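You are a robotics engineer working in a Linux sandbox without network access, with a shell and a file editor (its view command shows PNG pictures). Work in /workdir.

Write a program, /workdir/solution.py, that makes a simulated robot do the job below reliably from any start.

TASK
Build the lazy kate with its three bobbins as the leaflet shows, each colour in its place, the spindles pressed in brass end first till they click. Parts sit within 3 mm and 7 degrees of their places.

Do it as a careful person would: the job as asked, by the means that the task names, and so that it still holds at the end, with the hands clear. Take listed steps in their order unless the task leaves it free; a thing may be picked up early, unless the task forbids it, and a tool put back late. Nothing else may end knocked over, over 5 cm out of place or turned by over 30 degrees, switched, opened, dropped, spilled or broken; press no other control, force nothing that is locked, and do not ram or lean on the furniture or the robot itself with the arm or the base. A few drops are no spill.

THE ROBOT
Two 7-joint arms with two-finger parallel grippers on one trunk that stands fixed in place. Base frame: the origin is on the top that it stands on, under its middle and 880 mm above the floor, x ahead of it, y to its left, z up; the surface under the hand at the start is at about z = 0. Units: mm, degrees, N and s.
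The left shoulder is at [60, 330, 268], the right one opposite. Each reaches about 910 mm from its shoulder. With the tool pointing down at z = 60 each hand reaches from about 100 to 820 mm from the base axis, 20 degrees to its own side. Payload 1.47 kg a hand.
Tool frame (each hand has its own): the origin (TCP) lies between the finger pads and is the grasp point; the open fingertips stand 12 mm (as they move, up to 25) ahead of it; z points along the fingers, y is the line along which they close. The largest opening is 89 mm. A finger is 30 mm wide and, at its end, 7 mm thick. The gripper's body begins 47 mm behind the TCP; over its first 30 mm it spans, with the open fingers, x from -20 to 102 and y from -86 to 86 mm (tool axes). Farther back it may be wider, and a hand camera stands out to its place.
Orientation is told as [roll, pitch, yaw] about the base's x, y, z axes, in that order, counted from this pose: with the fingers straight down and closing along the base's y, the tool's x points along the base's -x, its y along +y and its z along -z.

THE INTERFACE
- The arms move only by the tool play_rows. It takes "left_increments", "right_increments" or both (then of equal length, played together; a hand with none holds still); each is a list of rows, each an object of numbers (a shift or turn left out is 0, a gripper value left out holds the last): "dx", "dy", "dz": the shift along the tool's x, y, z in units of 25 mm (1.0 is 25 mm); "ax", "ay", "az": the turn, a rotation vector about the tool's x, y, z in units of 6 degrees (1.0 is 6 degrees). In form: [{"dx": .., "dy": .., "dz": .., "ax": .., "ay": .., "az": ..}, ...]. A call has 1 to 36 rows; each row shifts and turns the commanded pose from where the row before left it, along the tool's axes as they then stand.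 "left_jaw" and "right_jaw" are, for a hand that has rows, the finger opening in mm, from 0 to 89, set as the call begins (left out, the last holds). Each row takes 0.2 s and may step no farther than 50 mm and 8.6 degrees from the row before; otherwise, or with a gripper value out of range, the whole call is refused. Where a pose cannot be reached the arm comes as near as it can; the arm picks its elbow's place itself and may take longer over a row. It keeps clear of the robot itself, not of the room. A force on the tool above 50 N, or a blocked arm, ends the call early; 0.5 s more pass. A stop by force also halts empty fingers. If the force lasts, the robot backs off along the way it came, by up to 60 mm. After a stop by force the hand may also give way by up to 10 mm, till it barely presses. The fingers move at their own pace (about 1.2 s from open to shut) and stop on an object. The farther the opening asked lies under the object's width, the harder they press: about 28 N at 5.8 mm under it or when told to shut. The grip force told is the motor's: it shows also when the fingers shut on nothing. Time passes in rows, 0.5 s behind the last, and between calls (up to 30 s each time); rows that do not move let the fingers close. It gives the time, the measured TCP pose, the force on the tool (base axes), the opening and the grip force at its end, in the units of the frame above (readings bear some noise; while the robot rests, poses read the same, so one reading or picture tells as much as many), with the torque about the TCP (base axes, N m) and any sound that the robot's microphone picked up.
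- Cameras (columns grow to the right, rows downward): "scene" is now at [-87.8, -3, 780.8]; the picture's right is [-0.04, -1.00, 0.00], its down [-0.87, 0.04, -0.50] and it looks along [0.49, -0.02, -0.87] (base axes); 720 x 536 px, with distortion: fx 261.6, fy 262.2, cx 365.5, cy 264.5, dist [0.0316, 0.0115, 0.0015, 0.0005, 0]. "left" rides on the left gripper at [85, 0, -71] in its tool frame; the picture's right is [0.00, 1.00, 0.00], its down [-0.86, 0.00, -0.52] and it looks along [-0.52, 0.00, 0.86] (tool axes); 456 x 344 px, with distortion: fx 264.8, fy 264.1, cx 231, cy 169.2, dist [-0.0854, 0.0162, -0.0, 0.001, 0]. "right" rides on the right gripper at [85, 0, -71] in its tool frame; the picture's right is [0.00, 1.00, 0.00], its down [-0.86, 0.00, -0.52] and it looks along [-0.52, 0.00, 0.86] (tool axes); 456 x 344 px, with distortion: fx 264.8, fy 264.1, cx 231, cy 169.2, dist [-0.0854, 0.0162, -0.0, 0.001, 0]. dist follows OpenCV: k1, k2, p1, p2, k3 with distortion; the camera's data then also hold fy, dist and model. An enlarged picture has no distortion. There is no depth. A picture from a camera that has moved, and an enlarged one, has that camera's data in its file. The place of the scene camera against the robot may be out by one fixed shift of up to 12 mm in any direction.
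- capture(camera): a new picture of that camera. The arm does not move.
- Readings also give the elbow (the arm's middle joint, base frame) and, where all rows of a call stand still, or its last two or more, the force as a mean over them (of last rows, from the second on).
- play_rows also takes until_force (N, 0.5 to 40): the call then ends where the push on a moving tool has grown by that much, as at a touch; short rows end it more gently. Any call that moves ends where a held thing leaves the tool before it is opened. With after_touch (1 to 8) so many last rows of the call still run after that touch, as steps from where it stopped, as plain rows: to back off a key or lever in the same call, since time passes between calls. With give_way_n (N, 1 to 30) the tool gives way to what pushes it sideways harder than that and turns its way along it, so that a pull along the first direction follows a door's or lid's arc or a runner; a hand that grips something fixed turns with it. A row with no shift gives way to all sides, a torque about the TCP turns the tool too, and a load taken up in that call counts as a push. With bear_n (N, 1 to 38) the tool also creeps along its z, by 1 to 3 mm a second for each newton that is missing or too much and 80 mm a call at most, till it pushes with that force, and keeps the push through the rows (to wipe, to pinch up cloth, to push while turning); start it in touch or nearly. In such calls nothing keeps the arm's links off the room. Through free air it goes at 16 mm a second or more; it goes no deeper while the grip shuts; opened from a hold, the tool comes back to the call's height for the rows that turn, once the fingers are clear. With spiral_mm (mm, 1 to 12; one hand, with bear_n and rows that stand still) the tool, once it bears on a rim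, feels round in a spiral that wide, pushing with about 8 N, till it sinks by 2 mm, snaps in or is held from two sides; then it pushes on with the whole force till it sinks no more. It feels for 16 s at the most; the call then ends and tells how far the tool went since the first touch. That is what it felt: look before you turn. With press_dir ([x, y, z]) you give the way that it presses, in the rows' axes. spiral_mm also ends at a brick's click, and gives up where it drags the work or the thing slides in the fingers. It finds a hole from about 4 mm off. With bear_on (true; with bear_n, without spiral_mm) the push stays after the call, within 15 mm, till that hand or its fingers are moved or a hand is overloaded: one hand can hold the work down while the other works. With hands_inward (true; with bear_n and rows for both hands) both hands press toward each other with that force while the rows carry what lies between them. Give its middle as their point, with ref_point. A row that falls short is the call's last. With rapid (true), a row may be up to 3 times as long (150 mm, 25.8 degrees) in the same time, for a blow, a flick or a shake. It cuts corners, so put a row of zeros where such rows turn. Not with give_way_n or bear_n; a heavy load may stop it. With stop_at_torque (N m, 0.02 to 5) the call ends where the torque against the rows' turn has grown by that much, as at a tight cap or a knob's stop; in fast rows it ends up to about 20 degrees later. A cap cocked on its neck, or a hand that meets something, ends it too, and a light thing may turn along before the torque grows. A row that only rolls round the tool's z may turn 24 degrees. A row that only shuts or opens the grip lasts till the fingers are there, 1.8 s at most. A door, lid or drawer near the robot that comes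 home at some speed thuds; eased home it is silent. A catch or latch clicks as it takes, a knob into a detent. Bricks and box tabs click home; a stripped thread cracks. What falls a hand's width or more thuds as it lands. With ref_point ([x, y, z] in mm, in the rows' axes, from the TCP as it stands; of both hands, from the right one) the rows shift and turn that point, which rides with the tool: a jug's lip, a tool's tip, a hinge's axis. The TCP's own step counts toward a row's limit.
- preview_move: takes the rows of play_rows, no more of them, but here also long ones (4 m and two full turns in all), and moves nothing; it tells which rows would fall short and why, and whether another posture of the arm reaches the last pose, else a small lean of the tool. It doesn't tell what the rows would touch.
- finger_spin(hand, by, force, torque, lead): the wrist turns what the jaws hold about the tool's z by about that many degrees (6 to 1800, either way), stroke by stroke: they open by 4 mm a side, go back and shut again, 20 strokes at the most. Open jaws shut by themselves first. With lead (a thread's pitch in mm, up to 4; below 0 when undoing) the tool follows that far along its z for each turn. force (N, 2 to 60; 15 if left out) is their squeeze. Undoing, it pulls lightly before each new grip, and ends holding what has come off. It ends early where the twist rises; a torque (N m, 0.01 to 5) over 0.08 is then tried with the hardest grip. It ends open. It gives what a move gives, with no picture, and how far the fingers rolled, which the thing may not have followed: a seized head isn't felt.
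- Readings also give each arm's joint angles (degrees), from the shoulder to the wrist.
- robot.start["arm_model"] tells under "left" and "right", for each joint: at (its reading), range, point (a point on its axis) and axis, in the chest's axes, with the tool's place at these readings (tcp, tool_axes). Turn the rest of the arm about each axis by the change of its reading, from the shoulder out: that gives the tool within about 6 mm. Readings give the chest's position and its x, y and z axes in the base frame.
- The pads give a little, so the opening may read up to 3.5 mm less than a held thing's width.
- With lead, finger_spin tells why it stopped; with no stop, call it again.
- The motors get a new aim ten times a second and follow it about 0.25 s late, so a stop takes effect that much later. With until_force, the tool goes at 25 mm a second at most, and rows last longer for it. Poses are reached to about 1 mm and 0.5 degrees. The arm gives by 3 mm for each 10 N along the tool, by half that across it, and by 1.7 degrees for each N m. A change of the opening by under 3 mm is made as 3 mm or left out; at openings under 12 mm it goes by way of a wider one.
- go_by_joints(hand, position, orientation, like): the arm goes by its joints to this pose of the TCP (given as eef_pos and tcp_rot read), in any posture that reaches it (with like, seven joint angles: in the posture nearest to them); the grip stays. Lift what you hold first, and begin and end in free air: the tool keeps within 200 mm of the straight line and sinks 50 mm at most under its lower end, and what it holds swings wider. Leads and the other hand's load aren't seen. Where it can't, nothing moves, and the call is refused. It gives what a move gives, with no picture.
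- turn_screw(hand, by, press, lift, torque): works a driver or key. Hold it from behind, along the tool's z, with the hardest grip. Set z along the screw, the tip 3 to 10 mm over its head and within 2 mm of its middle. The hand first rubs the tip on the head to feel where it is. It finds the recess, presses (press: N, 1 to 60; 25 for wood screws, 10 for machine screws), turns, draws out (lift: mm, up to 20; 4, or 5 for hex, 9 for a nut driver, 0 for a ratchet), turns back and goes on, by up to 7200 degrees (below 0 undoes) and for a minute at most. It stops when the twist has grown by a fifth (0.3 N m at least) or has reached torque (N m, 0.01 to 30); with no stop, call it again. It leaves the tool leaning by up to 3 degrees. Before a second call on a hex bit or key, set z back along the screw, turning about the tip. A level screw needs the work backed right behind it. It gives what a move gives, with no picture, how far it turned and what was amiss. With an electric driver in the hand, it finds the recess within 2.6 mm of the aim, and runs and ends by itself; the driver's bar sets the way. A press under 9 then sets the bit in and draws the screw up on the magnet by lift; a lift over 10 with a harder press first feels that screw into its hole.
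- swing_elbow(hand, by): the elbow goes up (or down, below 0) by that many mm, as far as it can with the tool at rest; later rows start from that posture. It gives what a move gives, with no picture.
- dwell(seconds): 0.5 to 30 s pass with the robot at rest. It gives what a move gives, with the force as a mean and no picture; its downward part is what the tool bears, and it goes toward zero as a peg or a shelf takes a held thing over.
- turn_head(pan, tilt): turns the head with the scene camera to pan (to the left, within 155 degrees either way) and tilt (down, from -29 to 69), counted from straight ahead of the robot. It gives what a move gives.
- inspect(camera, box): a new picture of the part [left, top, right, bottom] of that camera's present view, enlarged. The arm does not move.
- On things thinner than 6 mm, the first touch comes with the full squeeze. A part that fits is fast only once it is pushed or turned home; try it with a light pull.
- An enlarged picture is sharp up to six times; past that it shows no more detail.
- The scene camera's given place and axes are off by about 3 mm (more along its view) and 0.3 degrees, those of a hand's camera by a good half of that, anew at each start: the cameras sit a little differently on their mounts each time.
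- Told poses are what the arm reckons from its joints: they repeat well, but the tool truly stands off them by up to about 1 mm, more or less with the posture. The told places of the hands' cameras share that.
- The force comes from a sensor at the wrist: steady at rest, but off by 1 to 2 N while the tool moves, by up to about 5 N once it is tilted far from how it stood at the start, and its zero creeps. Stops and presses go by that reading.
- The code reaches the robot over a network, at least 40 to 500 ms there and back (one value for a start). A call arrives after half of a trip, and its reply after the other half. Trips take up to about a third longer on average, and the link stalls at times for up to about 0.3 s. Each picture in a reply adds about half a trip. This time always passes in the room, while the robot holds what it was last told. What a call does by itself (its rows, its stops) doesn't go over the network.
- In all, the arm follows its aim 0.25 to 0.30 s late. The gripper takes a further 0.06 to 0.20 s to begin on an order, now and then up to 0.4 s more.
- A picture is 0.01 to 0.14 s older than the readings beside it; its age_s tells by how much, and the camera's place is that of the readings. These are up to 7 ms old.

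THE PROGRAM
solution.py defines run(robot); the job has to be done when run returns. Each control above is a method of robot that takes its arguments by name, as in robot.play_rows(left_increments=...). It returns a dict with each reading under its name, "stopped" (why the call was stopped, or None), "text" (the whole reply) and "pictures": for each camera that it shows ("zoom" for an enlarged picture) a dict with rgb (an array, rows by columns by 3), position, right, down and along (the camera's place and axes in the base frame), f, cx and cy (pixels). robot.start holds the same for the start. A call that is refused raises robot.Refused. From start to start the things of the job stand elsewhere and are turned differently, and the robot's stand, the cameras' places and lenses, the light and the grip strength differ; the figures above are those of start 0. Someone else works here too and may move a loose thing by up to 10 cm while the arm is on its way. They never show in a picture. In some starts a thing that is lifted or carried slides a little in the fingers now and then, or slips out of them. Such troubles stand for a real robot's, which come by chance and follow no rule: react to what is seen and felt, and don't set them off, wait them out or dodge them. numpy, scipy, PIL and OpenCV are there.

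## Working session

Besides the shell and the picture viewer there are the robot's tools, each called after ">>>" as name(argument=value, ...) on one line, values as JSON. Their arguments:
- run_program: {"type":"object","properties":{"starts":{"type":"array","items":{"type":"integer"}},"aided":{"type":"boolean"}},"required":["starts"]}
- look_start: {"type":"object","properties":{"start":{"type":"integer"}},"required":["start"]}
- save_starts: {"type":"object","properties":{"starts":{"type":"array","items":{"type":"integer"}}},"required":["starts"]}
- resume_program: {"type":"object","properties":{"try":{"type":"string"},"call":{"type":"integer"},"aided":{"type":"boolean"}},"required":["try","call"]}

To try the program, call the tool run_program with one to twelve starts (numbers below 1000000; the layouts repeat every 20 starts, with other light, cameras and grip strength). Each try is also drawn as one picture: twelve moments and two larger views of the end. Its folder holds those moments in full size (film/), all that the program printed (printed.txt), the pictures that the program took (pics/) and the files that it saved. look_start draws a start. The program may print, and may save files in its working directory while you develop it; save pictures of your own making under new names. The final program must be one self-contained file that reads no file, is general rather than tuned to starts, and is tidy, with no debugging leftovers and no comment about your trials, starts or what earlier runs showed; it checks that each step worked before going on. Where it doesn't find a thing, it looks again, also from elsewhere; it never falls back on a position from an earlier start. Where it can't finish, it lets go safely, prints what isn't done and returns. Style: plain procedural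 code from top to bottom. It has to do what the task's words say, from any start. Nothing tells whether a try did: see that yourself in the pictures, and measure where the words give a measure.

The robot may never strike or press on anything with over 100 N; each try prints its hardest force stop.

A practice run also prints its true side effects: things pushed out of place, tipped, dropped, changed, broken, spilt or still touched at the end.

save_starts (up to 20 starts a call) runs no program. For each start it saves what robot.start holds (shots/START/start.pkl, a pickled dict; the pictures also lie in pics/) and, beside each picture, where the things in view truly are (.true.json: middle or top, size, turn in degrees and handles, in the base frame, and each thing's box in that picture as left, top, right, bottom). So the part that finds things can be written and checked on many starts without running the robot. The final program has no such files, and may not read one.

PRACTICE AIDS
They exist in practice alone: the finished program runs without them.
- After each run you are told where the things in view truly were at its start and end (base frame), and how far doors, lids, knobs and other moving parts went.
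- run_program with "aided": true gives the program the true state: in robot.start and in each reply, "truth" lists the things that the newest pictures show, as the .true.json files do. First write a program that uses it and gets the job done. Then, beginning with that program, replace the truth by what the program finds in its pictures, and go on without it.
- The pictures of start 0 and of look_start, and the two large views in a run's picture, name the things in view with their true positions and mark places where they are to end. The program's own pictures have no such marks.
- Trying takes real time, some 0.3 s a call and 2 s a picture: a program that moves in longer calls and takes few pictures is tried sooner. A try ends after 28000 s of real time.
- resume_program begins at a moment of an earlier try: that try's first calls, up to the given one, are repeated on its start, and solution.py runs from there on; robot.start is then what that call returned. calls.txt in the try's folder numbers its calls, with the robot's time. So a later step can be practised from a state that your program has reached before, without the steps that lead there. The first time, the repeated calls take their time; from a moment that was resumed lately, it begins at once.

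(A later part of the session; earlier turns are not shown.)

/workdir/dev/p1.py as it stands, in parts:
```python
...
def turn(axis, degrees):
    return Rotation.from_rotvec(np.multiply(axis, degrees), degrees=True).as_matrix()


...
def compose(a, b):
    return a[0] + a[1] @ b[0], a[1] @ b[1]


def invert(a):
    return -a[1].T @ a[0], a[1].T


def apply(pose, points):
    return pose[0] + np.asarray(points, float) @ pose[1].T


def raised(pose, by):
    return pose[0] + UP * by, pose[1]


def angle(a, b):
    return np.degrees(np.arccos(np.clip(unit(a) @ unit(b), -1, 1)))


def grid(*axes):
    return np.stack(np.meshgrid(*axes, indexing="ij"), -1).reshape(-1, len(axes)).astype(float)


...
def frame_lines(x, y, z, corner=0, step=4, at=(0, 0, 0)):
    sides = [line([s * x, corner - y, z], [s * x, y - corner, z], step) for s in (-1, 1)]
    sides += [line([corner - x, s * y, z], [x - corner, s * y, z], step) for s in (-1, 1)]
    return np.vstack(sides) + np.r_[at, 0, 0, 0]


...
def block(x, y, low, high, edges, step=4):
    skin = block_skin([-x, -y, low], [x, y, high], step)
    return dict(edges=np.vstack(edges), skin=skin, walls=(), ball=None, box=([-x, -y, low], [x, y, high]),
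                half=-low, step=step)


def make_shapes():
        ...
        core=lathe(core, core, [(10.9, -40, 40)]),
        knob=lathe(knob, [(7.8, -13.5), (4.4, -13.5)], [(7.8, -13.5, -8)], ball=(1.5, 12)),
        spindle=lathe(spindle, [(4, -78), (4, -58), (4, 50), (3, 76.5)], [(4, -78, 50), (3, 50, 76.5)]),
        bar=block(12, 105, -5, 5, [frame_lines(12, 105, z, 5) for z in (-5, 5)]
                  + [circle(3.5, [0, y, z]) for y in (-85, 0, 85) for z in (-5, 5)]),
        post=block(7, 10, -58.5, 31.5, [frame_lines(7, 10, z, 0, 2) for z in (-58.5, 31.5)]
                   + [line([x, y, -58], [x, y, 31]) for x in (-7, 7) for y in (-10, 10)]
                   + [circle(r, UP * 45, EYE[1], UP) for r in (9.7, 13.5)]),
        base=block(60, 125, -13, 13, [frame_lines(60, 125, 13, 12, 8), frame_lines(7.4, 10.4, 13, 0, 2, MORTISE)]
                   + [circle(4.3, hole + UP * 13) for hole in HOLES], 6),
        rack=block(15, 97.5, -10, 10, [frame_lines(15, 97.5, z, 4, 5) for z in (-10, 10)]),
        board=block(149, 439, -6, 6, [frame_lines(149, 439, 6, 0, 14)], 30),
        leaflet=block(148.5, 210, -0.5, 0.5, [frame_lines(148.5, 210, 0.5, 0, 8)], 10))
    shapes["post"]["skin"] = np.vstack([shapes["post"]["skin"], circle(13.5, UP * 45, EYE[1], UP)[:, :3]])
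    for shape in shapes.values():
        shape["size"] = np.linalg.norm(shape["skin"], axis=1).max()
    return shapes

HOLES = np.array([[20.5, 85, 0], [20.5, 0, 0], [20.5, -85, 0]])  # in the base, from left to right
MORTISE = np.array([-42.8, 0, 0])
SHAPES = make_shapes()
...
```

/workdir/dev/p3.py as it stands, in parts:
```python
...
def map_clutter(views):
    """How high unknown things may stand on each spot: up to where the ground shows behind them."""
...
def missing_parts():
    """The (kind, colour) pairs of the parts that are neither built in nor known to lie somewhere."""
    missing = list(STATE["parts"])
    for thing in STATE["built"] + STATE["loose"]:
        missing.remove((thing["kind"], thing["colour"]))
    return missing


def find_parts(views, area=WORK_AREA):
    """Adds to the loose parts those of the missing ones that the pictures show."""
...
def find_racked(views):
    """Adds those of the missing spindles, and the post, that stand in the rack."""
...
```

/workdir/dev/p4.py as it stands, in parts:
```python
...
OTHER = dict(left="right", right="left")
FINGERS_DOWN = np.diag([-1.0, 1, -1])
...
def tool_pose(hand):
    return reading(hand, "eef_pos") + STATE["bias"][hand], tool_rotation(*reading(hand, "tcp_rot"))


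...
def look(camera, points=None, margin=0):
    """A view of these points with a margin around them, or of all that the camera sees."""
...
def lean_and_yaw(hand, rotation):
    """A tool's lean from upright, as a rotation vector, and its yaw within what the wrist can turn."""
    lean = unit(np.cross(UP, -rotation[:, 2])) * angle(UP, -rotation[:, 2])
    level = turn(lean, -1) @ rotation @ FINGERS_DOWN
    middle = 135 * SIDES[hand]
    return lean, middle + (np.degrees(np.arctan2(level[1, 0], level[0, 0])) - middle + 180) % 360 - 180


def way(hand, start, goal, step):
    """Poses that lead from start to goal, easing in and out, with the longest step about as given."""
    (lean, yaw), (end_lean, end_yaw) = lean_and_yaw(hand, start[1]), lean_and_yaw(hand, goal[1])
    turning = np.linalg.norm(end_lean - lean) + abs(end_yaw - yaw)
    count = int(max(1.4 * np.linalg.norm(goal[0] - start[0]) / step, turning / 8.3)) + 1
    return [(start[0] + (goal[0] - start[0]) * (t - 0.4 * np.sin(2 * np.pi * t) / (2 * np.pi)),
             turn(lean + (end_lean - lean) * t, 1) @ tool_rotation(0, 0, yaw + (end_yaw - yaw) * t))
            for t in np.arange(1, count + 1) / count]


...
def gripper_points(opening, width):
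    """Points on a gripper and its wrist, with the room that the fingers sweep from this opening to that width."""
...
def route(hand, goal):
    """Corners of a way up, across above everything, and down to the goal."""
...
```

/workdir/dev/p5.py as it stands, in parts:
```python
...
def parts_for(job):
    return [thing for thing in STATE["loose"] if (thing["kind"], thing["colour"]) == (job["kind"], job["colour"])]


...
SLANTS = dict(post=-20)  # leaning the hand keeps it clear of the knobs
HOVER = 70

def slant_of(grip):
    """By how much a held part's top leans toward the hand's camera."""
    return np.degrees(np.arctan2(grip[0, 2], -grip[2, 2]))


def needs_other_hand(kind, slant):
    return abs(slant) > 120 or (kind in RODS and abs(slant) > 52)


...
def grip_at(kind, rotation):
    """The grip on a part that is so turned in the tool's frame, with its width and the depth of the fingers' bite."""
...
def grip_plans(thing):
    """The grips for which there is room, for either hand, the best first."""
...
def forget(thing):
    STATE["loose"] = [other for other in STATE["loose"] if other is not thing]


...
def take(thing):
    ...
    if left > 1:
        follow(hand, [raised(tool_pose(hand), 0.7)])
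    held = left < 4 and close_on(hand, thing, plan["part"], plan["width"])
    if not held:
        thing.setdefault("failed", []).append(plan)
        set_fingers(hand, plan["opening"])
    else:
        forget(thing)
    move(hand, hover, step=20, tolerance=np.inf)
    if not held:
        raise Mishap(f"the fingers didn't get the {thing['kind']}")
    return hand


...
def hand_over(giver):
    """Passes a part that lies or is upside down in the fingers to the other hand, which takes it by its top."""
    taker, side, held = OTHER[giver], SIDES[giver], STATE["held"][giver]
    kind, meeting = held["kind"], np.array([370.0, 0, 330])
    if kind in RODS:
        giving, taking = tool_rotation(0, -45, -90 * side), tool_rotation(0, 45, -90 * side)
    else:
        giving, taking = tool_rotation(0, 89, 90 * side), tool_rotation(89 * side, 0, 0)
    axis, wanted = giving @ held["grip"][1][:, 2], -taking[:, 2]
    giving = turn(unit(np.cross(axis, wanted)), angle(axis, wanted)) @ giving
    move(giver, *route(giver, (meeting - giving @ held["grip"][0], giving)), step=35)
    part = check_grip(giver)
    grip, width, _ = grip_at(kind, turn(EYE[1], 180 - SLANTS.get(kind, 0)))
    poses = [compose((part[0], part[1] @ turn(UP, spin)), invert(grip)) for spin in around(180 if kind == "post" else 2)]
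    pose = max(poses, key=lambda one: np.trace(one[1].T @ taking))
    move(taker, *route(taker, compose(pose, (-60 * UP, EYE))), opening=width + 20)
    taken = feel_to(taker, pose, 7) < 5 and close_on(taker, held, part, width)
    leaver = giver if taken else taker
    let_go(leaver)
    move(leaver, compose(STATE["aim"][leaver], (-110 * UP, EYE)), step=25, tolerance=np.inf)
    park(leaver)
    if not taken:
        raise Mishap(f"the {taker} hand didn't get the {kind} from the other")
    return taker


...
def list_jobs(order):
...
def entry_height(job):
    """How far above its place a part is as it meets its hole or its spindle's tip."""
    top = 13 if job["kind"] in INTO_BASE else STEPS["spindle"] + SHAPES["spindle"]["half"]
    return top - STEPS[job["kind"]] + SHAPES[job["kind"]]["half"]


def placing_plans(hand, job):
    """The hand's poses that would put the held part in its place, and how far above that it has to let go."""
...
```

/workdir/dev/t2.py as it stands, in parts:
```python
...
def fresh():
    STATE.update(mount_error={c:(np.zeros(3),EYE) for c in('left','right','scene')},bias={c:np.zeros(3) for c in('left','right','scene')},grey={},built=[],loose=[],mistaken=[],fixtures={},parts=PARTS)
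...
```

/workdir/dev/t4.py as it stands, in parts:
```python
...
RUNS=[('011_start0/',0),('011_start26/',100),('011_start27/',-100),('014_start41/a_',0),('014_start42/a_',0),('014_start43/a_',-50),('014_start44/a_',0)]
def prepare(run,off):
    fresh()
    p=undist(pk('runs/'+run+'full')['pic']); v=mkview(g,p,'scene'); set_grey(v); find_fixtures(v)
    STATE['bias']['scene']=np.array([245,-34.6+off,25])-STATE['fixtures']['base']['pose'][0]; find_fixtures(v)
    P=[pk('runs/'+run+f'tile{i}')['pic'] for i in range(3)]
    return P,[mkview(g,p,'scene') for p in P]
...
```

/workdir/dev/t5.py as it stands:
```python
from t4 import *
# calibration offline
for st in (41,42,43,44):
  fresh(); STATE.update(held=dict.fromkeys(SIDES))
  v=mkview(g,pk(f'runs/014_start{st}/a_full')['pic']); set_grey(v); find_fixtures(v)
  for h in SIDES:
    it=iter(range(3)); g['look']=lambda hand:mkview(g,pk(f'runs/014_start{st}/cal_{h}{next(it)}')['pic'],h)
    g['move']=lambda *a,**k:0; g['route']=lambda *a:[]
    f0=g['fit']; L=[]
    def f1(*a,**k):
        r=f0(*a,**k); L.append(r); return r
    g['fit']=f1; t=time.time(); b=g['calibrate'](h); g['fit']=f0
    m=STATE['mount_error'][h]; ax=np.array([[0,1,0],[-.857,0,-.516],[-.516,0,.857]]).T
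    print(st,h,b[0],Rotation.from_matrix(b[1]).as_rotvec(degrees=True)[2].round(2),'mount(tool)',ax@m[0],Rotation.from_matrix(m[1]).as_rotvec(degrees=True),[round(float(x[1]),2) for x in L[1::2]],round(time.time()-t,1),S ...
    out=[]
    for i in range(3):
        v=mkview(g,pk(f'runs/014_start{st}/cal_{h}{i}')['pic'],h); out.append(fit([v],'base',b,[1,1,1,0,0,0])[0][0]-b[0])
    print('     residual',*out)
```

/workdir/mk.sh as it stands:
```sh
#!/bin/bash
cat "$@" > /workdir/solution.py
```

```bash
cd /workdir && python3 - <<'EOF'
s=open('dev/p1.py').read()
s=s.replace("base=block(60, 125, -13, 13, [frame_lines(60, 125, 13, 12, 8), frame_lines(7.4, 10.4, 13, 0, 2, MORTISE)]","base=block(62.7, 125, -13, 13, [frame_lines(62.7, 125, 13, 12, 10), frame_lines(7.2, 10.2, 13, 0, 2, MORTISE)]")
s=s.replace("[[20.5, 85, 0], [20.5, 0, 0], [20.5, -85, 0]]","[[20, 85, 0], [20, 0, 0], [20, -85, 0]]").replace("[-42.8, 0, 0]","[-43.2, 0, 0]")
open('dev/p1.py','w').write(s)
EOF
python3 dev/t5.py
```

```text
41 left [245.73 -34.88  25.  ] -0.04 mount(tool) [-1.22  0.58 -3.53] [-0.15 -0.03 -0.03] [0.73, 0.65, 0.74] 0.2 [-0.01 -0.04  4.83]
     residual [ 0.39 -0.17 -0.09] [ 0.23  0.21 -0.25] [-0.37 -0.02 -0.57]
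41 right [244.69 -35.19  25.  ] 0.12 mount(tool) [ 0.98 -0.17 -1.88] [0.01 0.07 0.04] [0.73, 0.64, 0.73] 0.2 [ 0.03 -0.04  4.67]
     residual [ 0.52  0.   -0.28] [ 0.21 -0.37 -0.12] [ 0.04  0.1  -0.03]
42 left [245.91 -35.62  25.  ] -0.07 mount(tool) [-1.1   0.31 -0.49] [-0.09 -0.02 -0.02] [0.72, 0.62, 0.71] 0.2 [-0.05  0.    4.94]
     residual [ 0.   -0.38 -0.02] [ 0.17  0.4  -0.18] [-0.44 -0.   -0.15]
42 right [244.9  -35.85  25.  ] 0.09 mount(tool) [-1.47  0.14  1.6 ] [-0.02  0.05  0.02] [0.71, 0.63, 0.72] 0.2 [-0.05 -0.    4.98]
     residual [ 0.11 -0.07 -0.05] [-0.15 -0.21  0.51] [-0.07  0.09 -0.16]
43 left [244.44 -83.97  25.  ] -0.08 mount(tool) [ 0.17  0.95 -1.7 ] [-0.03  0.01 -0.01] [0.75, 0.67, 0.75] 0.2 [-0.08  0.03  4.84]
     residual [ 0.13  0.13 -0.35] [0.07 0.09 0.06] [-0.35  0.35 -0.12]
43 right [245.39 -84.09  25.  ] -0.17 mount(tool) [ 0.07 -1.33 -2.67] [-0.14 -0.11 -0.04] [0.74, 0.66, 0.74] 0.2 [-0.07  0.05  4.85]
     residual [0.07 0.09 0.07] [-0.07 -0.13 -0.33] [-0.14  0.06 -0.27]
44 left [245.61 -33.92  25.  ] -0.03 mount(tool) [-1.63  0.91  1.78] [0.   0.04 0.01] [0.7, 0.63, 0.69] 0.2 [-0.05  0.01  4.75]
     residual [-0.08 -0.03 -0.06] [ 0.01 -0.09  0.44] [0.07 0.01 0.08]
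44 right [245.85 -35.28  25.  ] -0.01 mount(tool) [-2.56  0.88  2.33] [-0.06  0.01 -0.01] [0.72, 0.62, 0.72] 0.2 [-0.08  0.05  4.83]
     residual [-0.06  0.13  0.11] [-0.06  0.04  0.29] [ 0.01  0.01 -0.03]
```

```bash
cd /workdir && df -h . | tail -1; du -sh runs; head -5 runs/016_start0/calls.txt | cut -c1-150; grep -n -m3 "preview\|inspect" runs/016_start0/calls.txt | cut -c1-100; grep -m2 inspect runs/016_start0/calls.txt | cut -c1-100; ls runs/016_start0/pics | head -8
cat > dev/hook.py <<'EOF'


# ---- development hook (not part of the final program)
import pickle as _pk, time as _tm, copy as _cp, traceback as _tb
_LOG = open('log.txt', 'w'); _N = [0]; _PICS = []; _REC = []; _TRUTH = [None]; _T0 = _tm.time()
_NAME = {'felt brake pad': 'pad', 'bobbin pulley': 'pulley', 'bobbin core': 'core', 'bobbin end disc': 'disc', 'spindle knob': 'knob', 'top bar': 'bar', 'yarn guide post': 'post'}
np.set_printoptions(precision=1, suppress=True, linewidth=200)
def _log(*a): print(*a, file=_LOG); _LOG.flush()
def print(*a, **k):
    import builtins
    builtins.print(*a, **k)
    if not k: _log('!!', *a)
_ask = ask
def ask(control, **a):
    r = _ask(control, **a); _N[0] += 1
    if r.get('truth') is not None and r.get('pictures'): _TRUTH[0] = r['truth']
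    if control == 'inspect': _PICS.append((_N[0], a['camera'], {k: v for k, v in r['pictures']['zoom'].items() if k != 'rgb'}, r.get('truth')))
    elif control == 'play_rows':
        h = 'left' if 'left_increments' in a else 'right'
        ex = [l[:110] for l in r['text'].split('\n') if not l.startswith(('stopped', 't:', 'left_', 'right_', 'chest', 'head', 'left joints', 'right joints'))]
        _log(f"   #{_N[0]} t={r['t']} {h[0]} n={len(a[h + '_increments'])}{' g' if 'until_force' in a else ''} p={tool_pose(h)[0]} r={r[h + '_tcp_rot']} F={r[h + '_contact_force']} w={r[h + '_width']}", (r['stopped'] or '')[:70], *ex)
    elif control == 'preview_move':
        if 'every' not in r['text']: _log(f"   #{_N[0]} preview", r['text'][:200].replace('\n', ' '))
    else: _log(f"   #{_N[0]} t={r.get('t')}", control, r['stopped'] or '')
    return r
def _desc(t, pose=None):
    pose = pose or t['pose']
    s = f"{t['kind']} {t.get('colour') or ''} {pose[0]} tilt {angle(pose[1][:, 2], UP):.1f} q={t.get('quality', 0):.2f}"
    c = [o for o in _TRUTH[0] or [] if _NAME.get(o['name'], 'spindle' if 'spindle' in o['name'] else '') == t['kind']]
    if c:
        o = min(c, key=lambda o: np.linalg.norm(o['centre'] - pose[0])); s += f" | err {pose[0] - o['centre']} true tilt {o['tilt']}"
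    return s
def _grip(h):
    g = STATE['held'][h]
    return g and f"grip {g['grip'][0]} up {np.degrees(g['grip'][1][:2, 2])}"
def _wrap(name, after=None, save=False):
    f = globals()[name]
    def w(*a, **k):
        n0, p0, t0 = _N[0], len(_PICS), _tm.process_time()
        if save: snap = _cp.deepcopy((a, {k: v for k, v in STATE.items() if k not in ('robot', 'reading', 'floor', 'clutter')}, {k: v for k, v in STATE['reading'].items() if k not in ('pictures', 'arm_model')}))
        r = 'raised'
        try:
            r = f(*a, **k); return r
        finally:
            try: txt = after(r, *a) if after and not (isinstance(r, str) and r == 'raised') else r
            except Exception as e: txt = repr(e)
            _log(f"{name}[{len(_REC)}] #{n0} ({_tm.process_time() - t0:.1f}s):", txt)
            if save:
                _REC.append(dict(name=name, n=n0, snap=snap, pics=_PICS[p0:], after=_cp.deepcopy((a, STATE['held'], STATE['loose']))))
                _pk.dump(_REC[-1], open(f'rec{len(_REC) - 1:03d}.pkl', 'wb'))
    globals()[name] = w
_wrap('look_closely', lambda r, h, t: _desc(t), True)
_wrap('check_grip', lambda r, h, *a: f"{_desc(STATE['held'][h], r)} {_grip(h)}", True)
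_wrap('sight_hole', lambda r, h, j, t: f"touch={t} offset {r} {_grip(h)}", True)
_wrap('seen_height', lambda r, h, j: f"{r} {_desc(j)}", True)
_wrap('survey', lambda r: f"missing {missing_parts()} odd " + '; '.join(_desc(t) for t in STATE['loose'] if not t.get('racked') and (t['quality'] < .45 or t['pose'][1][2, 2] < .99)), True)
_wrap('first_in_reach', lambda r, *a: f"{r['hand']} {r['pose'][0]} lean,yaw {lean_and_yaw(r['hand'], r['pose'][1])[0]} {lean_and_yaw(r['hand'], r['pose'][1])[1]:.0f} cost {r['cost']:.1f} open {r.get('opening')} rise {r.get('rise')}")
_wrap('learn_room', lambda r: f"{r} base {STATE['fixtures']['base']['pose'][0]} bias {STATE['bias']} mount {[STATE['mount_error'][h][0] for h in SIDES]}", True)
for _n in ('press_in', 'push_down', 'hand_over', 'put_down', 'search_with_hands'): _wrap(_n)
_build = build_in
def build_in(job):
    _log(f"=== JOB {job['kind']} {job['colour']} {job['pose'][0]} t={STATE['reading']['t']} wall={_tm.time() - _T0:.0f}")
    return _build(job)
_run = run
def run(robot):
    try: _run(robot)
    except Exception:
        _log(_tb.format_exc()); raise
    _log('END', STATE['reading']['t'], f"wall={_tm.time() - _T0:.0f}")
    look('scene', apply(STATE['fixtures']['base']['pose'], grid((-60, 60), (-125, 125), (0, 170))), 10)
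EOF
cat > dev/t7.py <<'EOF'
from t4 import *
import re
P,V=prepare(*RUNS[0]); find_racked(V); find_parts(V); map_clutter(V)
STATE.update(held=dict.fromkeys(SIDES),parked=dict.fromkeys(SIDES,True),aim={h:(np.array(PARKING[h][0],float),FINGERS_DOWN) for h in SIDES})
STATE['fixtures']['base']['pose']=(np.array([245.5,-34.6,25]),EYE)
jobs=list_jobs(['teal','orange','purple'])
for job in jobs:
    t=parts_for(job)[0]; t0=time.time(); pl=grip_plans(t); p=pl[0]; h=p['hand']; t1=time.time()
    grip=compose(invert(p['pose']),p['part'])
    print(job['kind'],t['pose'][0].round(),len(pl),h,p['pose'][0].round(1),*np.round(lean_and_yaw(h,p['pose'][1])[0]),round(lean_and_yaw(h,p['pose'][1])[1]),'c',round(p['cost'],1),'open',round(p['opening']),'grip',grip[0].round(1),round(slant_of(grip[1])),round(t1-t0,2),end=' -> ')
    forget(t); STATE['aim'][h]=raised(p['pose'],70)
    if needs_other_hand(job['kind'],slant_of(grip[1])): grip=grip_at(job['kind'],turn(EYE[1],180))[0]
    STATE['held'][h]=dict(kind=t['kind'],width=p['width'],grip=grip)
    q=placing_plans(h,job)[0]; print(q['pose'][0].round(1),round(lean_and_yaw(h,q['pose'][1])[1]),'rise',round(q['rise'],1),'c',round(q['cost'],1),'route',[round(x[0][2]) for x in route(h,raised(q['pose'],entry_height(job)+10-q['rise']))])
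    STATE['held'][h]=None; STATE['built'].append(job); STATE['aim'][h]=raised(q['pose'],90)
EOF
python3 dev/t7.py
```

```text
/dev/vda        252G  2.1G   80G   3% /
582M	runs
1 2.3 s go_by_joints
2 3.9 s go_by_joints
3 4.2 s preview_move
4 4.4 s preview_move
5 4.6 s preview_move
3:3 4.2 s preview_move
4:4 4.4 s preview_move
5:5 4.6 s preview_move
97 43.6 s inspect
99 46.4 s inspect
000_left.json
000_left.png
000_right.json
000_right.png
000_scene.json
000_scene.png
104_zoom.json
104_zoom.png
spindle [ 434. -241.   94.] 1604 right [ 434.5 -240.8  130. ] 0.0 -0.0 0.0 -60 c -10.7 open 24 grip [ 0.1  0.  36. ] 0 0.25 -> [265.5  50.4 136. ] -60 rise 0.0 c 7.0 route [301, 301, 162]
spindle [ 435. -196.   94.] 2932 right [ 434.6 -196.1  130. ] 0.0 -0.0 0.0 -60 c -11.9 open 24 grip [ 0.2  0.  36. ] 0 0.38 -> [265.5 -34.6 136. ] -60 rise 0.0 c 4.0 route [214, 214, 162]
spindle [ 434. -286.   94.] 3024 right [ 434.3 -285.7  130. ] 0.0 -0.0 0.0 -60 c -11.9 open 24 grip [ 0.1  0.  36. ] 0 0.38 -> [ 265.5 -119.6  136. ] -60 rise 0.0 c 4.0 route [214, 214, 162]
pad [ 274. -255.   16.] 1296 right [ 274.5 -255.3   37.6] 0.0 -0.0 0.0 -60 c -12.0 open 48 grip [ 0.   0.  21.6] 0 0.24 -> [265.5  50.4 132.5] -60 rise 68.9 c 41.5 route [219, 219, 214]
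pad [380.  71.  16.] 1136 left [380.3  70.9  37.6] 0.0 -0.0 0.0 30 c -10.6 open 48 grip [ 0.   0.  21.6] 0 0.21 -> [265.5 -34.6 132.5] 60 rise 68.9 c 41.1 route [219, 219, 214]
pad [338. -96.  16.] 70 right [337.8 -96.4  37.6] 0.0 -0.0 0.0 -180 c -6.6 open 48 grip [ 0.   0.  21.6] 0 0.12 -> [ 265.5 -119.6  132.5] -60 rise 68.9 c 40.9 route [219, 219, 214]
pulley [279. 353.  20.] 1584 left [279.  352.7  34.6] 0.0 -0.0 0.0 60 c -12.0 open 72 grip [ 0.   0.  14.6] 0 0.26 -> [265.5  50.4 132.5] 60 rise 63.9 c 36.0 route [216, 216, 211]
pulley [363. 267.  20.] 1512 left [362.6 267.   34.6] 0.0 -0.0 0.0 60 c -12.0 open 72 grip [ 0.   0.  14.6] 0 0.25 -> [265.5 -34.6 132.5] 60 rise 63.9 c 38.0 route [216, 216, 211]
pulley [267. 212.  20.] 1548 left [267.5 212.3  34.6] 0.0 -0.0 0.0 60 c -12.0 open 72 grip [ 0.   0.  14.6] 0 0.25 -> [ 265.5 -119.6  132.5] 60 rise 63.9 c 43.1 route [216, 216, 211]
core [532. 113.  11.] 144 left [507.5 111.   26. ] -0.0 -0.0 0.0 5 c 17.6 open 38 grip [-25.    0.   15.1] -90 0.05 -> [265.5  50.4 133. ] 55 rise 0.0 c 5.1 route [269, 269, 264]
core [393. -48.  52.] 2968 right [393.4 -47.7  88. ] 0.0 -0.0 0.0 -60 c -12.0 open 38 grip [ 0.  0. 36.] 0 0.38 -> [265.5 -34.6 133. ] -60 rise 0.0 c 4.0 route [269, 269, 264]
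core [431. 368.  52.] 3024 left [430.8 367.6  88. ] 0.0 -0.0 0.0 60 c -11.9 open 38 grip [ 0.  0. 36.] 0 0.38 -> [ 265.5 -119.6  133. ] 60 rise 0.0 c 11.2 route [269, 269, 264]
disc [ 338. -439.   18.] 1556 right [ 338.2 -438.6   34.6] 0.0 -0.0 0.0 -60 c -12.0 open 72 grip [ 0.   0.  17.1] 0 0.27 -> [265.5  50.4 154.6] -60 rise 0.0 c 7.0 route [216, 216, 211]
disc [ 354. -313.   18.] 892 right [ 353.6 -312.6   34.6] 0.0 -0.0 0.0 -60 c -12.0 open 72 grip [ 0.   0.  17.1] 0 0.19 -> [265.5 -34.6 154.6] -60 rise 0.0 c 4.0 route [216, 216, 211]
disc [ 354. -225.   18.] 1516 right [ 353.8 -225.    34.6] 0.0 -0.0 0.0 -60 c -12.0 open 72 grip [ 0.   0.  17.1] 0 0.26 -> [ 265.5 -119.6  154.6] -60 rise 0.0 c 4.0 route [216, 216, 211]
bar [434. -16.  17.] 36 right [433.7 -23.8  37.9] -0.0 -0.0 0.0 -90 c 3.2 open 40 grip [ 8.   0.  20.9] 0 0.02 -> [265.5 -42.6 175.9] -90 rise 0.0 c 4.8 route [219, 219, 214]
knob [347. 129.  26.] 2088 left [347.4 128.7  37.9] 0.0 -0.0 0.0 80 c -11.1 open 40 grip [ 0.   0.  12.4] 0 0.3 -> [265.5  50.4 186.4] 60 rise 0.5 c 4.6 route [219, 219, 214]
knob [389.   6.  26.] 2208 left [388.9   6.1  37.9] 0.0 -0.0 0.0 60 c -12.0 open 40 grip [ 0.   0.  12.4] 0 0.34 -> [265.5 -34.6 186.4] 60 rise 0.5 c 6.3 route [219, 219, 214]
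knob [191. 120.  26.] 500 left [190.7 119.7  37.9] 0.0 -0.0 0.0 90 c -10.6 open 40 grip [ 0.   0.  12.4] 0 0.16 -> [ 265.5 -119.6  185.9] 90 rise 0.0 c 11.9 route [228, 228, 214]
post [ 434. -340.   74.] 324 right [ 433.6 -340.3   92. ] 0.0 -20.0 0.0 0 c -7.7 open 36 grip [ 6.   0.  16.4] -20 0.06 -> [202.3 -34.6  98. ] 0 rise 0.0 c 5.5 route [278, 278, 124]
```

```bash
cd /workdir && python3 - <<'EOF'
s=open('dev/p4.py').read()
s=s.replace('''    count = int(max(1.4 * np.linalg.norm(goal[0] - start[0]) / step, turning / 8.3)) + 1
''','''    length = np.linalg.norm(goal[0] - start[0])
    if np.linalg.norm((goal[0] - start[0])[:2]) < 0.3 * length:
        step *= 0.55
    count = int(max(1.4 * length / step, turning / 8.3)) + 1
''').replace("with the longest step about as given.","with the longest step as given; gently up and down.")
open('dev/p4.py','w').write(s)
s=open('dev/p5.py').read()
s=s.replace("HOVER = 70","HOVER = 75")
s=s.replace("step=20, tolerance","step=35, tolerance").replace("step=25, tolerance=np.inf)\n    if slipped","tolerance=np.inf)\n    if slipped").replace("step=15","step=25")
open('dev/p5.py','w').write(s)
EOF
cat > dev/t8.py <<'EOF'
from t4 import *
from scipy.spatial import cKDTree
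fresh()
for kind,R in [('core',turn(EYE[1],-90)),('spindle',turn(EYE[1],-90)),('post',turn(EYE[1],-90)),('post',turn(EYE[1],-90)@turn(UP,90)),('core',turn(EYE[1],-70)),('core',turn(EYE[1],-110)),('pulley',EYE),('disc',EYE)]:
  for giver in ('left',):
    grip,w,b=grip_at(kind,R); STATE['held']={giver:dict(kind=kind,colour=None,grip=grip,width=w),OTHER[giver]:None}; STATE['aim']={}
    poses={}
    def mv(h,*p,**k): STATE['aim'][h]=p[-1]; poses.setdefault(h,p[-1])
    def ft(h,p,f): poses[h]=p; STATE['aim'][h]=p; return 0
    g.update(move=mv,route=lambda h,p:[p],check_grip=lambda h:compose(STATE['aim'][h],grip),feel_to=ft,close_on=lambda h,t,p,w2:(poses.update(w=w2,part=p),True)[1],let_go=lambda h:0,park=lambda h:0)
    g['hand_over'](giver); A=apply(poses[giver],gripper_points(w+12,w)); B=apply(poses[OTHER[giver]],gripper_points(poses['w']+20,poses['w']))
    d,i=cKDTree(A).query(B); j=d.argmin()
    e=lambda p:Rotation.from_matrix(p[1]@FINGERS_DOWN).as_euler('xyz',degrees=True).round()
    print(kind,'slant',round(slant_of(R)),'w',w,poses['w'],'gap',d.min().round(1),'at B',apply(invert(poses[OTHER[giver]]),B[j]).round(),'tcp gap',np.linalg.norm(poses['left'][0]-poses['right'][0]).round(),e(poses['left']),e(poses['right']),'new slant',round(slant_of(compose(invert(poses[OTHER[giver]]),poses['part'])[1])))
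EOF
python3 dev/t8.py 2>&1 | grep -v -i "warn\|e=lambda"
```

```text
core slant -90 w 21.725541947545402 21.725541947545402 gap 13.0 at B [-10.  15.  25.] tcp gap 55.0 [  0. -45. -90.] [  0.  45. -90.] new slant 0
spindle slant -90 w 8.0 8.0 gap 10.3 at B [ 0. 18. 25.] tcp gap 55.0 [  0. -45. -90.] [  0.  45. -90.] new slant 0
post slant -90 w 20.0 20.000000000000004 gap 11.0 at B [102.   0. -50.] tcp gap 57.0 [  0. -45. -90.] [  0.  25. -90.] new slant -20
post slant -90 w 14.000000000000004 20.000000000000004 gap 12.3 at B [15. 14. 25.] tcp gap 56.0 [  0. -45. -90.] [ -47.  -14. -166.] new slant -20
core slant -110 w 21.7255419475454 21.725541947545402 gap 9.7 at B [ -5. -15.  25.] tcp gap 58.0 [ -0. -65. -90.] [  0.  45. -90.] new slant 0
core slant -70 w 21.725541947545402 21.725541947545402 gap 7.0 at B [102.   0. -50.] tcp gap 50.0 [ -0. -25. -90.] [  0.  45. -90.] new slant 0
pulley slant 180 w 55.869451074670195 55.869451074670195 gap 27.7 at B [-15. -32.  22.] tcp gap 29.0 [-180.   89.  -90.] [89.  0.  0.] new slant 0
disc slant 180 w 55.869451074670195 55.869451074670195 gap 25.6 at B [-15. -32.  22.] tcp gap 34.0 [-180.   89.  -90.] [89.  0.  0.] new slant 0
```

```bash
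cd /workdir && ./mk.sh dev/p[1-5].py dev/hook.py && python3 -m pyflakes solution.py 2>/dev/null; wc -l solution.py
```

```text
1476 solution.py
```

>>> run_program(starts=[100,115], aided=true)

```text
start 100: the program ran to its end; ended at 234 s after 203 calls; force stops 0; side effects: none; picture: runs/017_start100/film.png
truly, at the start (base frame, mm): felt brake pad middle [381.0, 72.0, 16.0], turned 70.0 degrees; bobbin pulley middle [279.0, 355.0, 20.0], turned -90.0 degrees; bobbin core middle [534.0, 115.0, 10.0], turned -85.0 degrees; bobbin end disc middle [340.0, -440.0, 18.0], turned -105.0 degrees; spindle knob middle [347.0, 130.0, 26.0], turned 70.0 degrees; felt brake pad middle [276.0, -256.0, 16.0], turned 98.0 degrees; bobbin pulley middle [363.0, 269.0, 20.0], turned 88.0 degrees; bobbin core middle [395.0, -47.0, 52.0], turned -101.0 degrees; bobbin end disc middle [355.0, -313.0, 18.0], turned -90.0 degrees; spindle knob middle [191.0, 121.0, 26.0], turned -124.0 degrees; felt brake pad middle [339.0, -96.0, 16.0], turned -80.0 degrees; bobbin pulley middle [268.0, 214.0, 20.0], turned -171.0 degrees; bobbin core middle [431.0, 370.0, 52.0], turned 31.0 degrees; bobbin end disc middle [355.0, -225.0, 18.0], turned -90.0 degrees; spindle knob middle [389.0, 7.0, 26.0], turned -87.0 degrees; top bar middle [435.0, -15.0, 17.0], turned -90.0 degrees
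truly, at the end (base frame, mm): felt brake pad middle [381.0, 72.0, 16.0], turned 70.0 degrees; bobbin pulley middle [279.0, 355.0, 20.0], turned -90.0 degrees; bobbin core middle [534.0, 115.0, 10.0], turned -85.0 degrees; bobbin end disc middle [340.0, -440.0, 18.0], turned -105.0 degrees; spindle knob middle [347.0, 130.0, 26.0], turned 70.0 degrees; felt brake pad middle [276.0, -256.0, 16.0], turned 98.0 degrees; bobbin pulley middle [363.0, 269.0, 20.0], turned 88.0 degrees; bobbin core middle [399.0, -45.0, 52.0], turned -105.0 degrees; bobbin end disc middle [355.0, -313.0, 18.0], turned -90.0 degrees; spindle knob middle [191.0, 121.0, 26.0], turned -124.0 degrees; felt brake pad middle [339.0, -96.0, 16.0], turned -80.0 degrees; bobbin pulley middle [268.0, 214.0, 20.0], turned -171.0 degrees; bobbin core middle [431.0, 370.0, 52.0], turned 31.0 degrees; bobbin end disc middle [355.0, -225.0, 18.0], turned -90.0 degrees; spindle knob middle [389.0, 7.0, 26.0], turned -87.0 degrees; top bar middle [435.0, -15.0, 17.0], turned -90.0 degrees
the spindle doesn't go in
the spindle doesn't go in
the hand finds no room or doesn't reach
the hand finds no room or doesn't reach
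the hand finds no room or doesn't reach
the hand finds no room or doesn't reach
the hand finds no room or doesn't reach
Not built in: spindle, spindle, spindle, pad, pad, pad, teal pulley, orange pulley, purple pulley, teal core, orange core, purple core, teal disc, orange disc, purple disc, bar, knob, knob, knob, post

start 115: the program ran to its end; ended at 178 s after 131 calls; force stops 0; side effects: none; picture: runs/017_start115/film.png
truly, at the start (base frame, mm): felt brake pad middle [389.0, 87.0, 16.0], turned -53.0 degrees; bobbin pulley middle [364.0, 218.0, 20.0], turned -145.0 degrees; bobbin core middle [408.0, 138.0, 52.0], turned -85.0 degrees; bobbin end disc middle [324.0, -405.0, 18.0], turned -114.0 degrees; spindle knob middle [536.0, 108.0, 11.0], turned 123.0 degrees; felt brake pad middle [202.0, 155.0, 16.0], turned -166.0 degrees; bobbin pulley middle [343.0, 368.0, 20.0], turned -171.0 degrees; bobbin core middle [250.0, 137.0, 52.0], turned -3.0 degrees; bobbin end disc middle [411.0, -401.0, 18.0], turned 82.0 degrees; spindle knob middle [197.0, -227.0, 26.0], turned 41.0 degrees; felt brake pad middle [326.0, -321.0, 16.0], turned 156.0 degrees; bobbin pulley middle [274.0, 244.0, 20.0], turned -4.0 degrees; bobbin core middle [412.0, 319.0, 52.0], turned -35.0 degrees; bobbin end disc middle [355.0, -225.0, 18.0], turned -90.0 degrees; spindle knob middle [297.0, -212.0, 26.0], turned 86.0 degrees; top bar middle [435.0, -15.0, 17.0], turned -90.0 degrees
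truly, at the end (base frame, mm): felt brake pad middle [389.0, 87.0, 16.0], turned -53.0 degrees; bobbin pulley middle [364.0, 218.0, 20.0], turned -145.0 degrees; bobbin core middle [408.0, 138.0, 52.0], turned -85.0 degrees; bobbin end disc middle [324.0, -405.0, 18.0], turned -114.0 degrees; spindle knob middle [536.0, 108.0, 11.0], turned 123.0 degrees; felt brake pad middle [202.0, 155.0, 16.0], turned -166.0 degrees; bobbin pulley middle [343.0, 368.0, 20.0], turned -171.0 degrees; bobbin core middle [250.0, 137.0, 52.0], turned -3.0 degrees; bobbin end disc middle [411.0, -401.0, 18.0], turned 82.0 degrees; spindle knob middle [197.0, -227.0, 26.0], turned 41.0 degrees; felt brake pad middle [326.0, -321.0, 16.0], turned 156.0 degrees; bobbin pulley middle [274.0, 244.0, 20.0], turned -4.0 degrees; bobbin core middle [412.0, 319.0, 52.0], turned -35.0 degrees; bobbin end disc middle [355.0, -225.0, 18.0], turned -90.0 degrees; spindle knob middle [297.0, -212.0, 26.0], turned 86.0 degrees; top bar middle [437.0, -15.0, 17.0], turned -89.0 degrees
the spindle doesn't go in
the hand finds no room or doesn't reach
the hand finds no room or doesn't reach
the hand finds no room or doesn't reach
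the hand finds no room or doesn't reach
the hand finds no room or doesn't reach
the hand finds no room or doesn't reach
Not built in: spindle, spindle, spindle, pad, pad, pad, teal pulley, orange pulley, purple pulley, teal core, orange core, purple core, teal disc, orange disc, purple disc, bar, knob, knob, knob, post
```

```bash
cd /workdir; cut -c1-210 runs/017_start100/log.txt | sed -n '12,62p'; grep -n "preview" runs/017_start1*/log.txt | head -4 | cut -c1-260
```

```text
   #16 t=26.9 r n=13 p=[243.8 -27.6 176.3] r=[0.2, -0.2, 0.0] F=[0.0, -0.1, -0.2] w=88.8 
   #18 t=29.7 r n=10 p=[244.1 -27.8 176.2] r=[0.2, 0.0, -80.3] F=[0.1, -0.1, 0.1] w=88.8 
   #20 t=32.5 r n=10 p=[243.7 -27.7 175.6] r=[-0.1, 0.2, -160.1] F=[-0.2, 0.1, 0.2] w=88.8 
   #22 t=34.8 r n=7 p=[243.2 -28.3 295.9] r=[-0.1, 0.3, -160.0] F=[0.0, 0.1, 0.2] w=88.8 
   #23 t=39.5 go_by_joints 
learn_room[0] #0 (2.4s): ['teal', 'orange', 'purple'] base [245.4 -35.3  25. ] bias {'scene': array([ 1.7, -8.8,  0. ]), 'left': array([-0.3,  0.1,  0. ]), 'right': array([ 0.3, -0.1,  0. ])} mount [array([0.3,
survey[1] #24 (10.3s): missing [] odd core teal [533.4 114.2  10.9] tilt 90.0 q=0.55 | err [-0.6 -0.8  0.9] true tilt 90
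=== JOB spindle None [265.4  49.7 100. ] t=39.5 wall=110
first_in_reach[2] #27 (0.0s): right [ 433.2 -195.9  130. ] lean,yaw [ 0.1 -0.2  0. ] -61 cost -10.6 open 24 rise None
   #29 t=54.3 r n=10 p=[ 433.1 -195.4  202.7] r=[-0.1, -0.3, -60.7] F=[-0.2, 0.0, 0.4] w=24.0 
   #30 t=55.1 r n=1 p=[ 433.2 -195.9  206. ] r=[0.3, 0.2, -60.7] F=[0.0, 0.2, 0.0] w=24.0 
look_closely[2] #30 (0.0s): spindle  [ 435.6 -195.    94. ] tilt 0.8 q=0.50
first_in_reach[3] #31 (0.0s): right [ 435.8 -195.4  130. ] lean,yaw [ 0.1 -0.1  0. ] -56 cost -15.6 open 24 rise None
   #32 t=56.6 r n=1 p=[ 435.6 -195.8  205.7] r=[0.2, 0.2, -55.9] F=[-0.2, 0.1, -0.1] w=24.0 
   #33 t=60.4 r n=16 g p=[ 435.9 -195.4  130.5] r=[0.2, 0.2, -56.1] F=[0.1, 0.2, 0.0] w=24.0 
   #34 t=61.8 r n=1 p=[ 435.8 -195.4  130.4] r=[0.2, 0.2, -56.1] F=[-0.4, -0.1, 0.2] w=8.0 
   #35 t=63.6 r n=6 p=[ 436.1 -196.2  205.6] r=[0.2, 0.2, -56.1] F=[-0.2, 0.0, -0.3] w=8.0 
first_in_reach[3] #35 (0.0s): right [265.4  49.7 136.4] lean,yaw [-0.4 -0.4  0. ] -56 cost 3.1 open None rise 0.0
   #37 t=67.5 r n=15 p=[265.5  49.1 172.2] r=[0.1, 0.0, -56.2] F=[-0.1, 0.0, -0.2] w=8.0 
check_grip[3] #37 (0.2s): spindle  [267.1  46.4 133.3] tilt 0.5 q=0.00 grip [-3.1 -0.3 38.9] up [-0.5  0. ]
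   #39 t=68.7 r n=1 p=[263.5  52.2 174.7] r=[0.0, -0.3, -56.3] F=[-0.4, -0.1, -0.9] w=8.0 
sight_hole[4] #39 (0.0s): touch=False offset [ 0.4 -0.3  0. ] grip [-3.  -0.  38.9] up [-0.5  0. ]
   #41 t=69.9 r n=2 p=[263.9  51.5 162. ] r=[-0.1, -0.4, -56.2] F=[-0.2, 0.4, -0.2] w=8.0 
   #42 t=70.8 r n=1 p=[264.9  52.6 160.9] r=[-0.1, -0.4, -56.2] F=[-0.1, 0.0, -0.2] w=8.0 
   #43 t=71.6 r n=1 p=[262.7  51.3 161.2] r=[0.2, -0.5, -56.0] F=[-0.6, -0.2, -0.6] w=8.0 
   #44 t=72.5 r n=1 p=[264.7  52.5 160.5] r=[0.1, -0.5, -56.0] F=[-0.1, 0.0, -0.6] w=8.0 
   #45 t=73.9 r n=5 g p=[264.7  53.  152.4] r=[0.1, -0.5, -56.0] F=[-0.5, -0.3, 0.4] w=8.0 stopped in row 4 (right hand): the force on the tool changed by as muc
check_grip[5] #45 (0.2s): spindle  [266.9  49.4 113.6] tilt 0.2 q=0.00 grip [-3.9 -0.3 38.8] up [-0.7  0.2]
sight_hole[6] #46 (0.0s): touch=True offset [0.6 0.5 0. ] grip [-2.7 -0.2 36.4] up [-0.7  0.2]
   #48 t=75.7 r n=3 p=[264.6  52.3 173.2] r=[0.2, -0.5, -56.0] F=[0.1, 0.1, -0.6] w=8.0 
   #49 t=76.7 r n=2 p=[263.3  51.5 158.4] r=[0.1, -0.5, -56.0] F=[-0.1, 0.2, -0.5] w=8.0 
   #50 t=77.6 r n=1 p=[264.5  51.3 158.2] r=[0.2, -0.5, -56.0] F=[0.0, 0.3, -0.2] w=8.0 
   #51 t=78.5 r n=1 p=[263.8  52.2 158.1] r=[0.3, -1.2, -56.0] F=[-0.2, 0.1, -0.6] w=8.0 
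   #52 t=79.3 r n=1 p=[263.8  52.3 158.9] r=[0.1, -0.5, -56.0] F=[-0.2, -0.2, -0.6] w=8.0 
   #53 t=81.1 r n=5 g p=[264.6  51.8 137.5] r=[0.1, -0.5, -56.0] F=[-0.2, -0.2, 1.0] w=8.0 stopped in row 5 (right hand): the force on the tool changed by as muc
check_grip[7] #53 (0.1s): spindle  [268.5  45.9  99. ] tilt 2.5 q=0.00 grip [-6.7 -0.2 38.6] up [2.  0.3]
   #55 t=83.0 r n=4 p=[264.5  51.8 172.4] r=[0.2, -0.5, -56.0] F=[-0.1, 0.0, -0.6] w=8.0 
check_grip[8] #55 (0.2s): spindle  [267.5  47.4 132. ] tilt 0.3 q=0.00 grip [-5.  -0.2 40.5] up [-0.2  0.1]
   #57 t=84.1 r n=1 p=[262.5  53.9 174. ] r=[0.2, -0.5, -56.0] F=[0.0, 0.1, -0.6] w=8.0 
sight_hole[9] #57 (0.0s): touch=False offset [ 0.5 -0.4  0. ] grip [-4.7 -0.2 40.4] up [-0.2  0.1]
   #59 t=85.4 r n=2 p=[263.3  53.5 161.9] r=[0.1, -0.5, -56.0] F=[-0.4, -0.1, -0.3] w=8.0 
   #60 t=86.9 r n=5 g p=[263.3  54.  152.2] r=[0.1, -0.5, -56.0] F=[-0.6, -0.1, 0.3] w=8.0 stopped in row 4 (right hand): the force on the tool changed by as muc
check_grip[10] #60 (0.2s): spindle  [266.3  48.7 111.4] tilt 0.2 q=0.00 grip [-5.8 -0.6 40.8] up [-0.4  0.2]
   #62 t=88.4 r n=3 p=[263.4  53.5 175.1] r=[0.2, -0.5, -56.0] F=[-0.3, 0.3, -1.0] w=8.0 
check_grip[11] #62 (0.2s): spindle  [266.6  48.3 134. ] tilt 0.1 q=0.00 grip [-5.8 -0.4 41.2] up [-0.5  0.1]
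   #64 t=89.6 r n=1 p=[262.   54.5 174.6] r=[0.1, -0.5, -56.0] F=[-0.1, 0.0, -0.5] w=8.0 
sight_hole[12] #64 (0.0s): touch=False offset [ 0.5 -0.3  0. ] grip [-5.8  0.1 41.2] up [-0.5  0.1]
   #66 t=90.8 r n=2 p=[263.5  53.7 162.7] r=[0.1, -0.5, -56.0] F=[-0.4, 0.1, -0.2] w=8.0 
   #67 t=91.7 r n=1 p=[263.4  54.6 163.5] r=[0.2, -0.5, -56.0] F=[-0.2, 0.3, -0.7] w=8.0 
   #68 t=93.2 r n=5 g p=[264.3  54.2 152. ] r=[0.1, -0.5, -56.0] F=[-0.6, -0.3, 0.7] w=8.0 stopped in row 5 (right hand): the force on the tool changed by as muc
check_grip[13] #68 (0.2s): spindle  [267.5  48.8 110.7] tilt 0.2 q=0.00 grip [-5.9 -0.5 41.4] up [-0.5  0.3]
```

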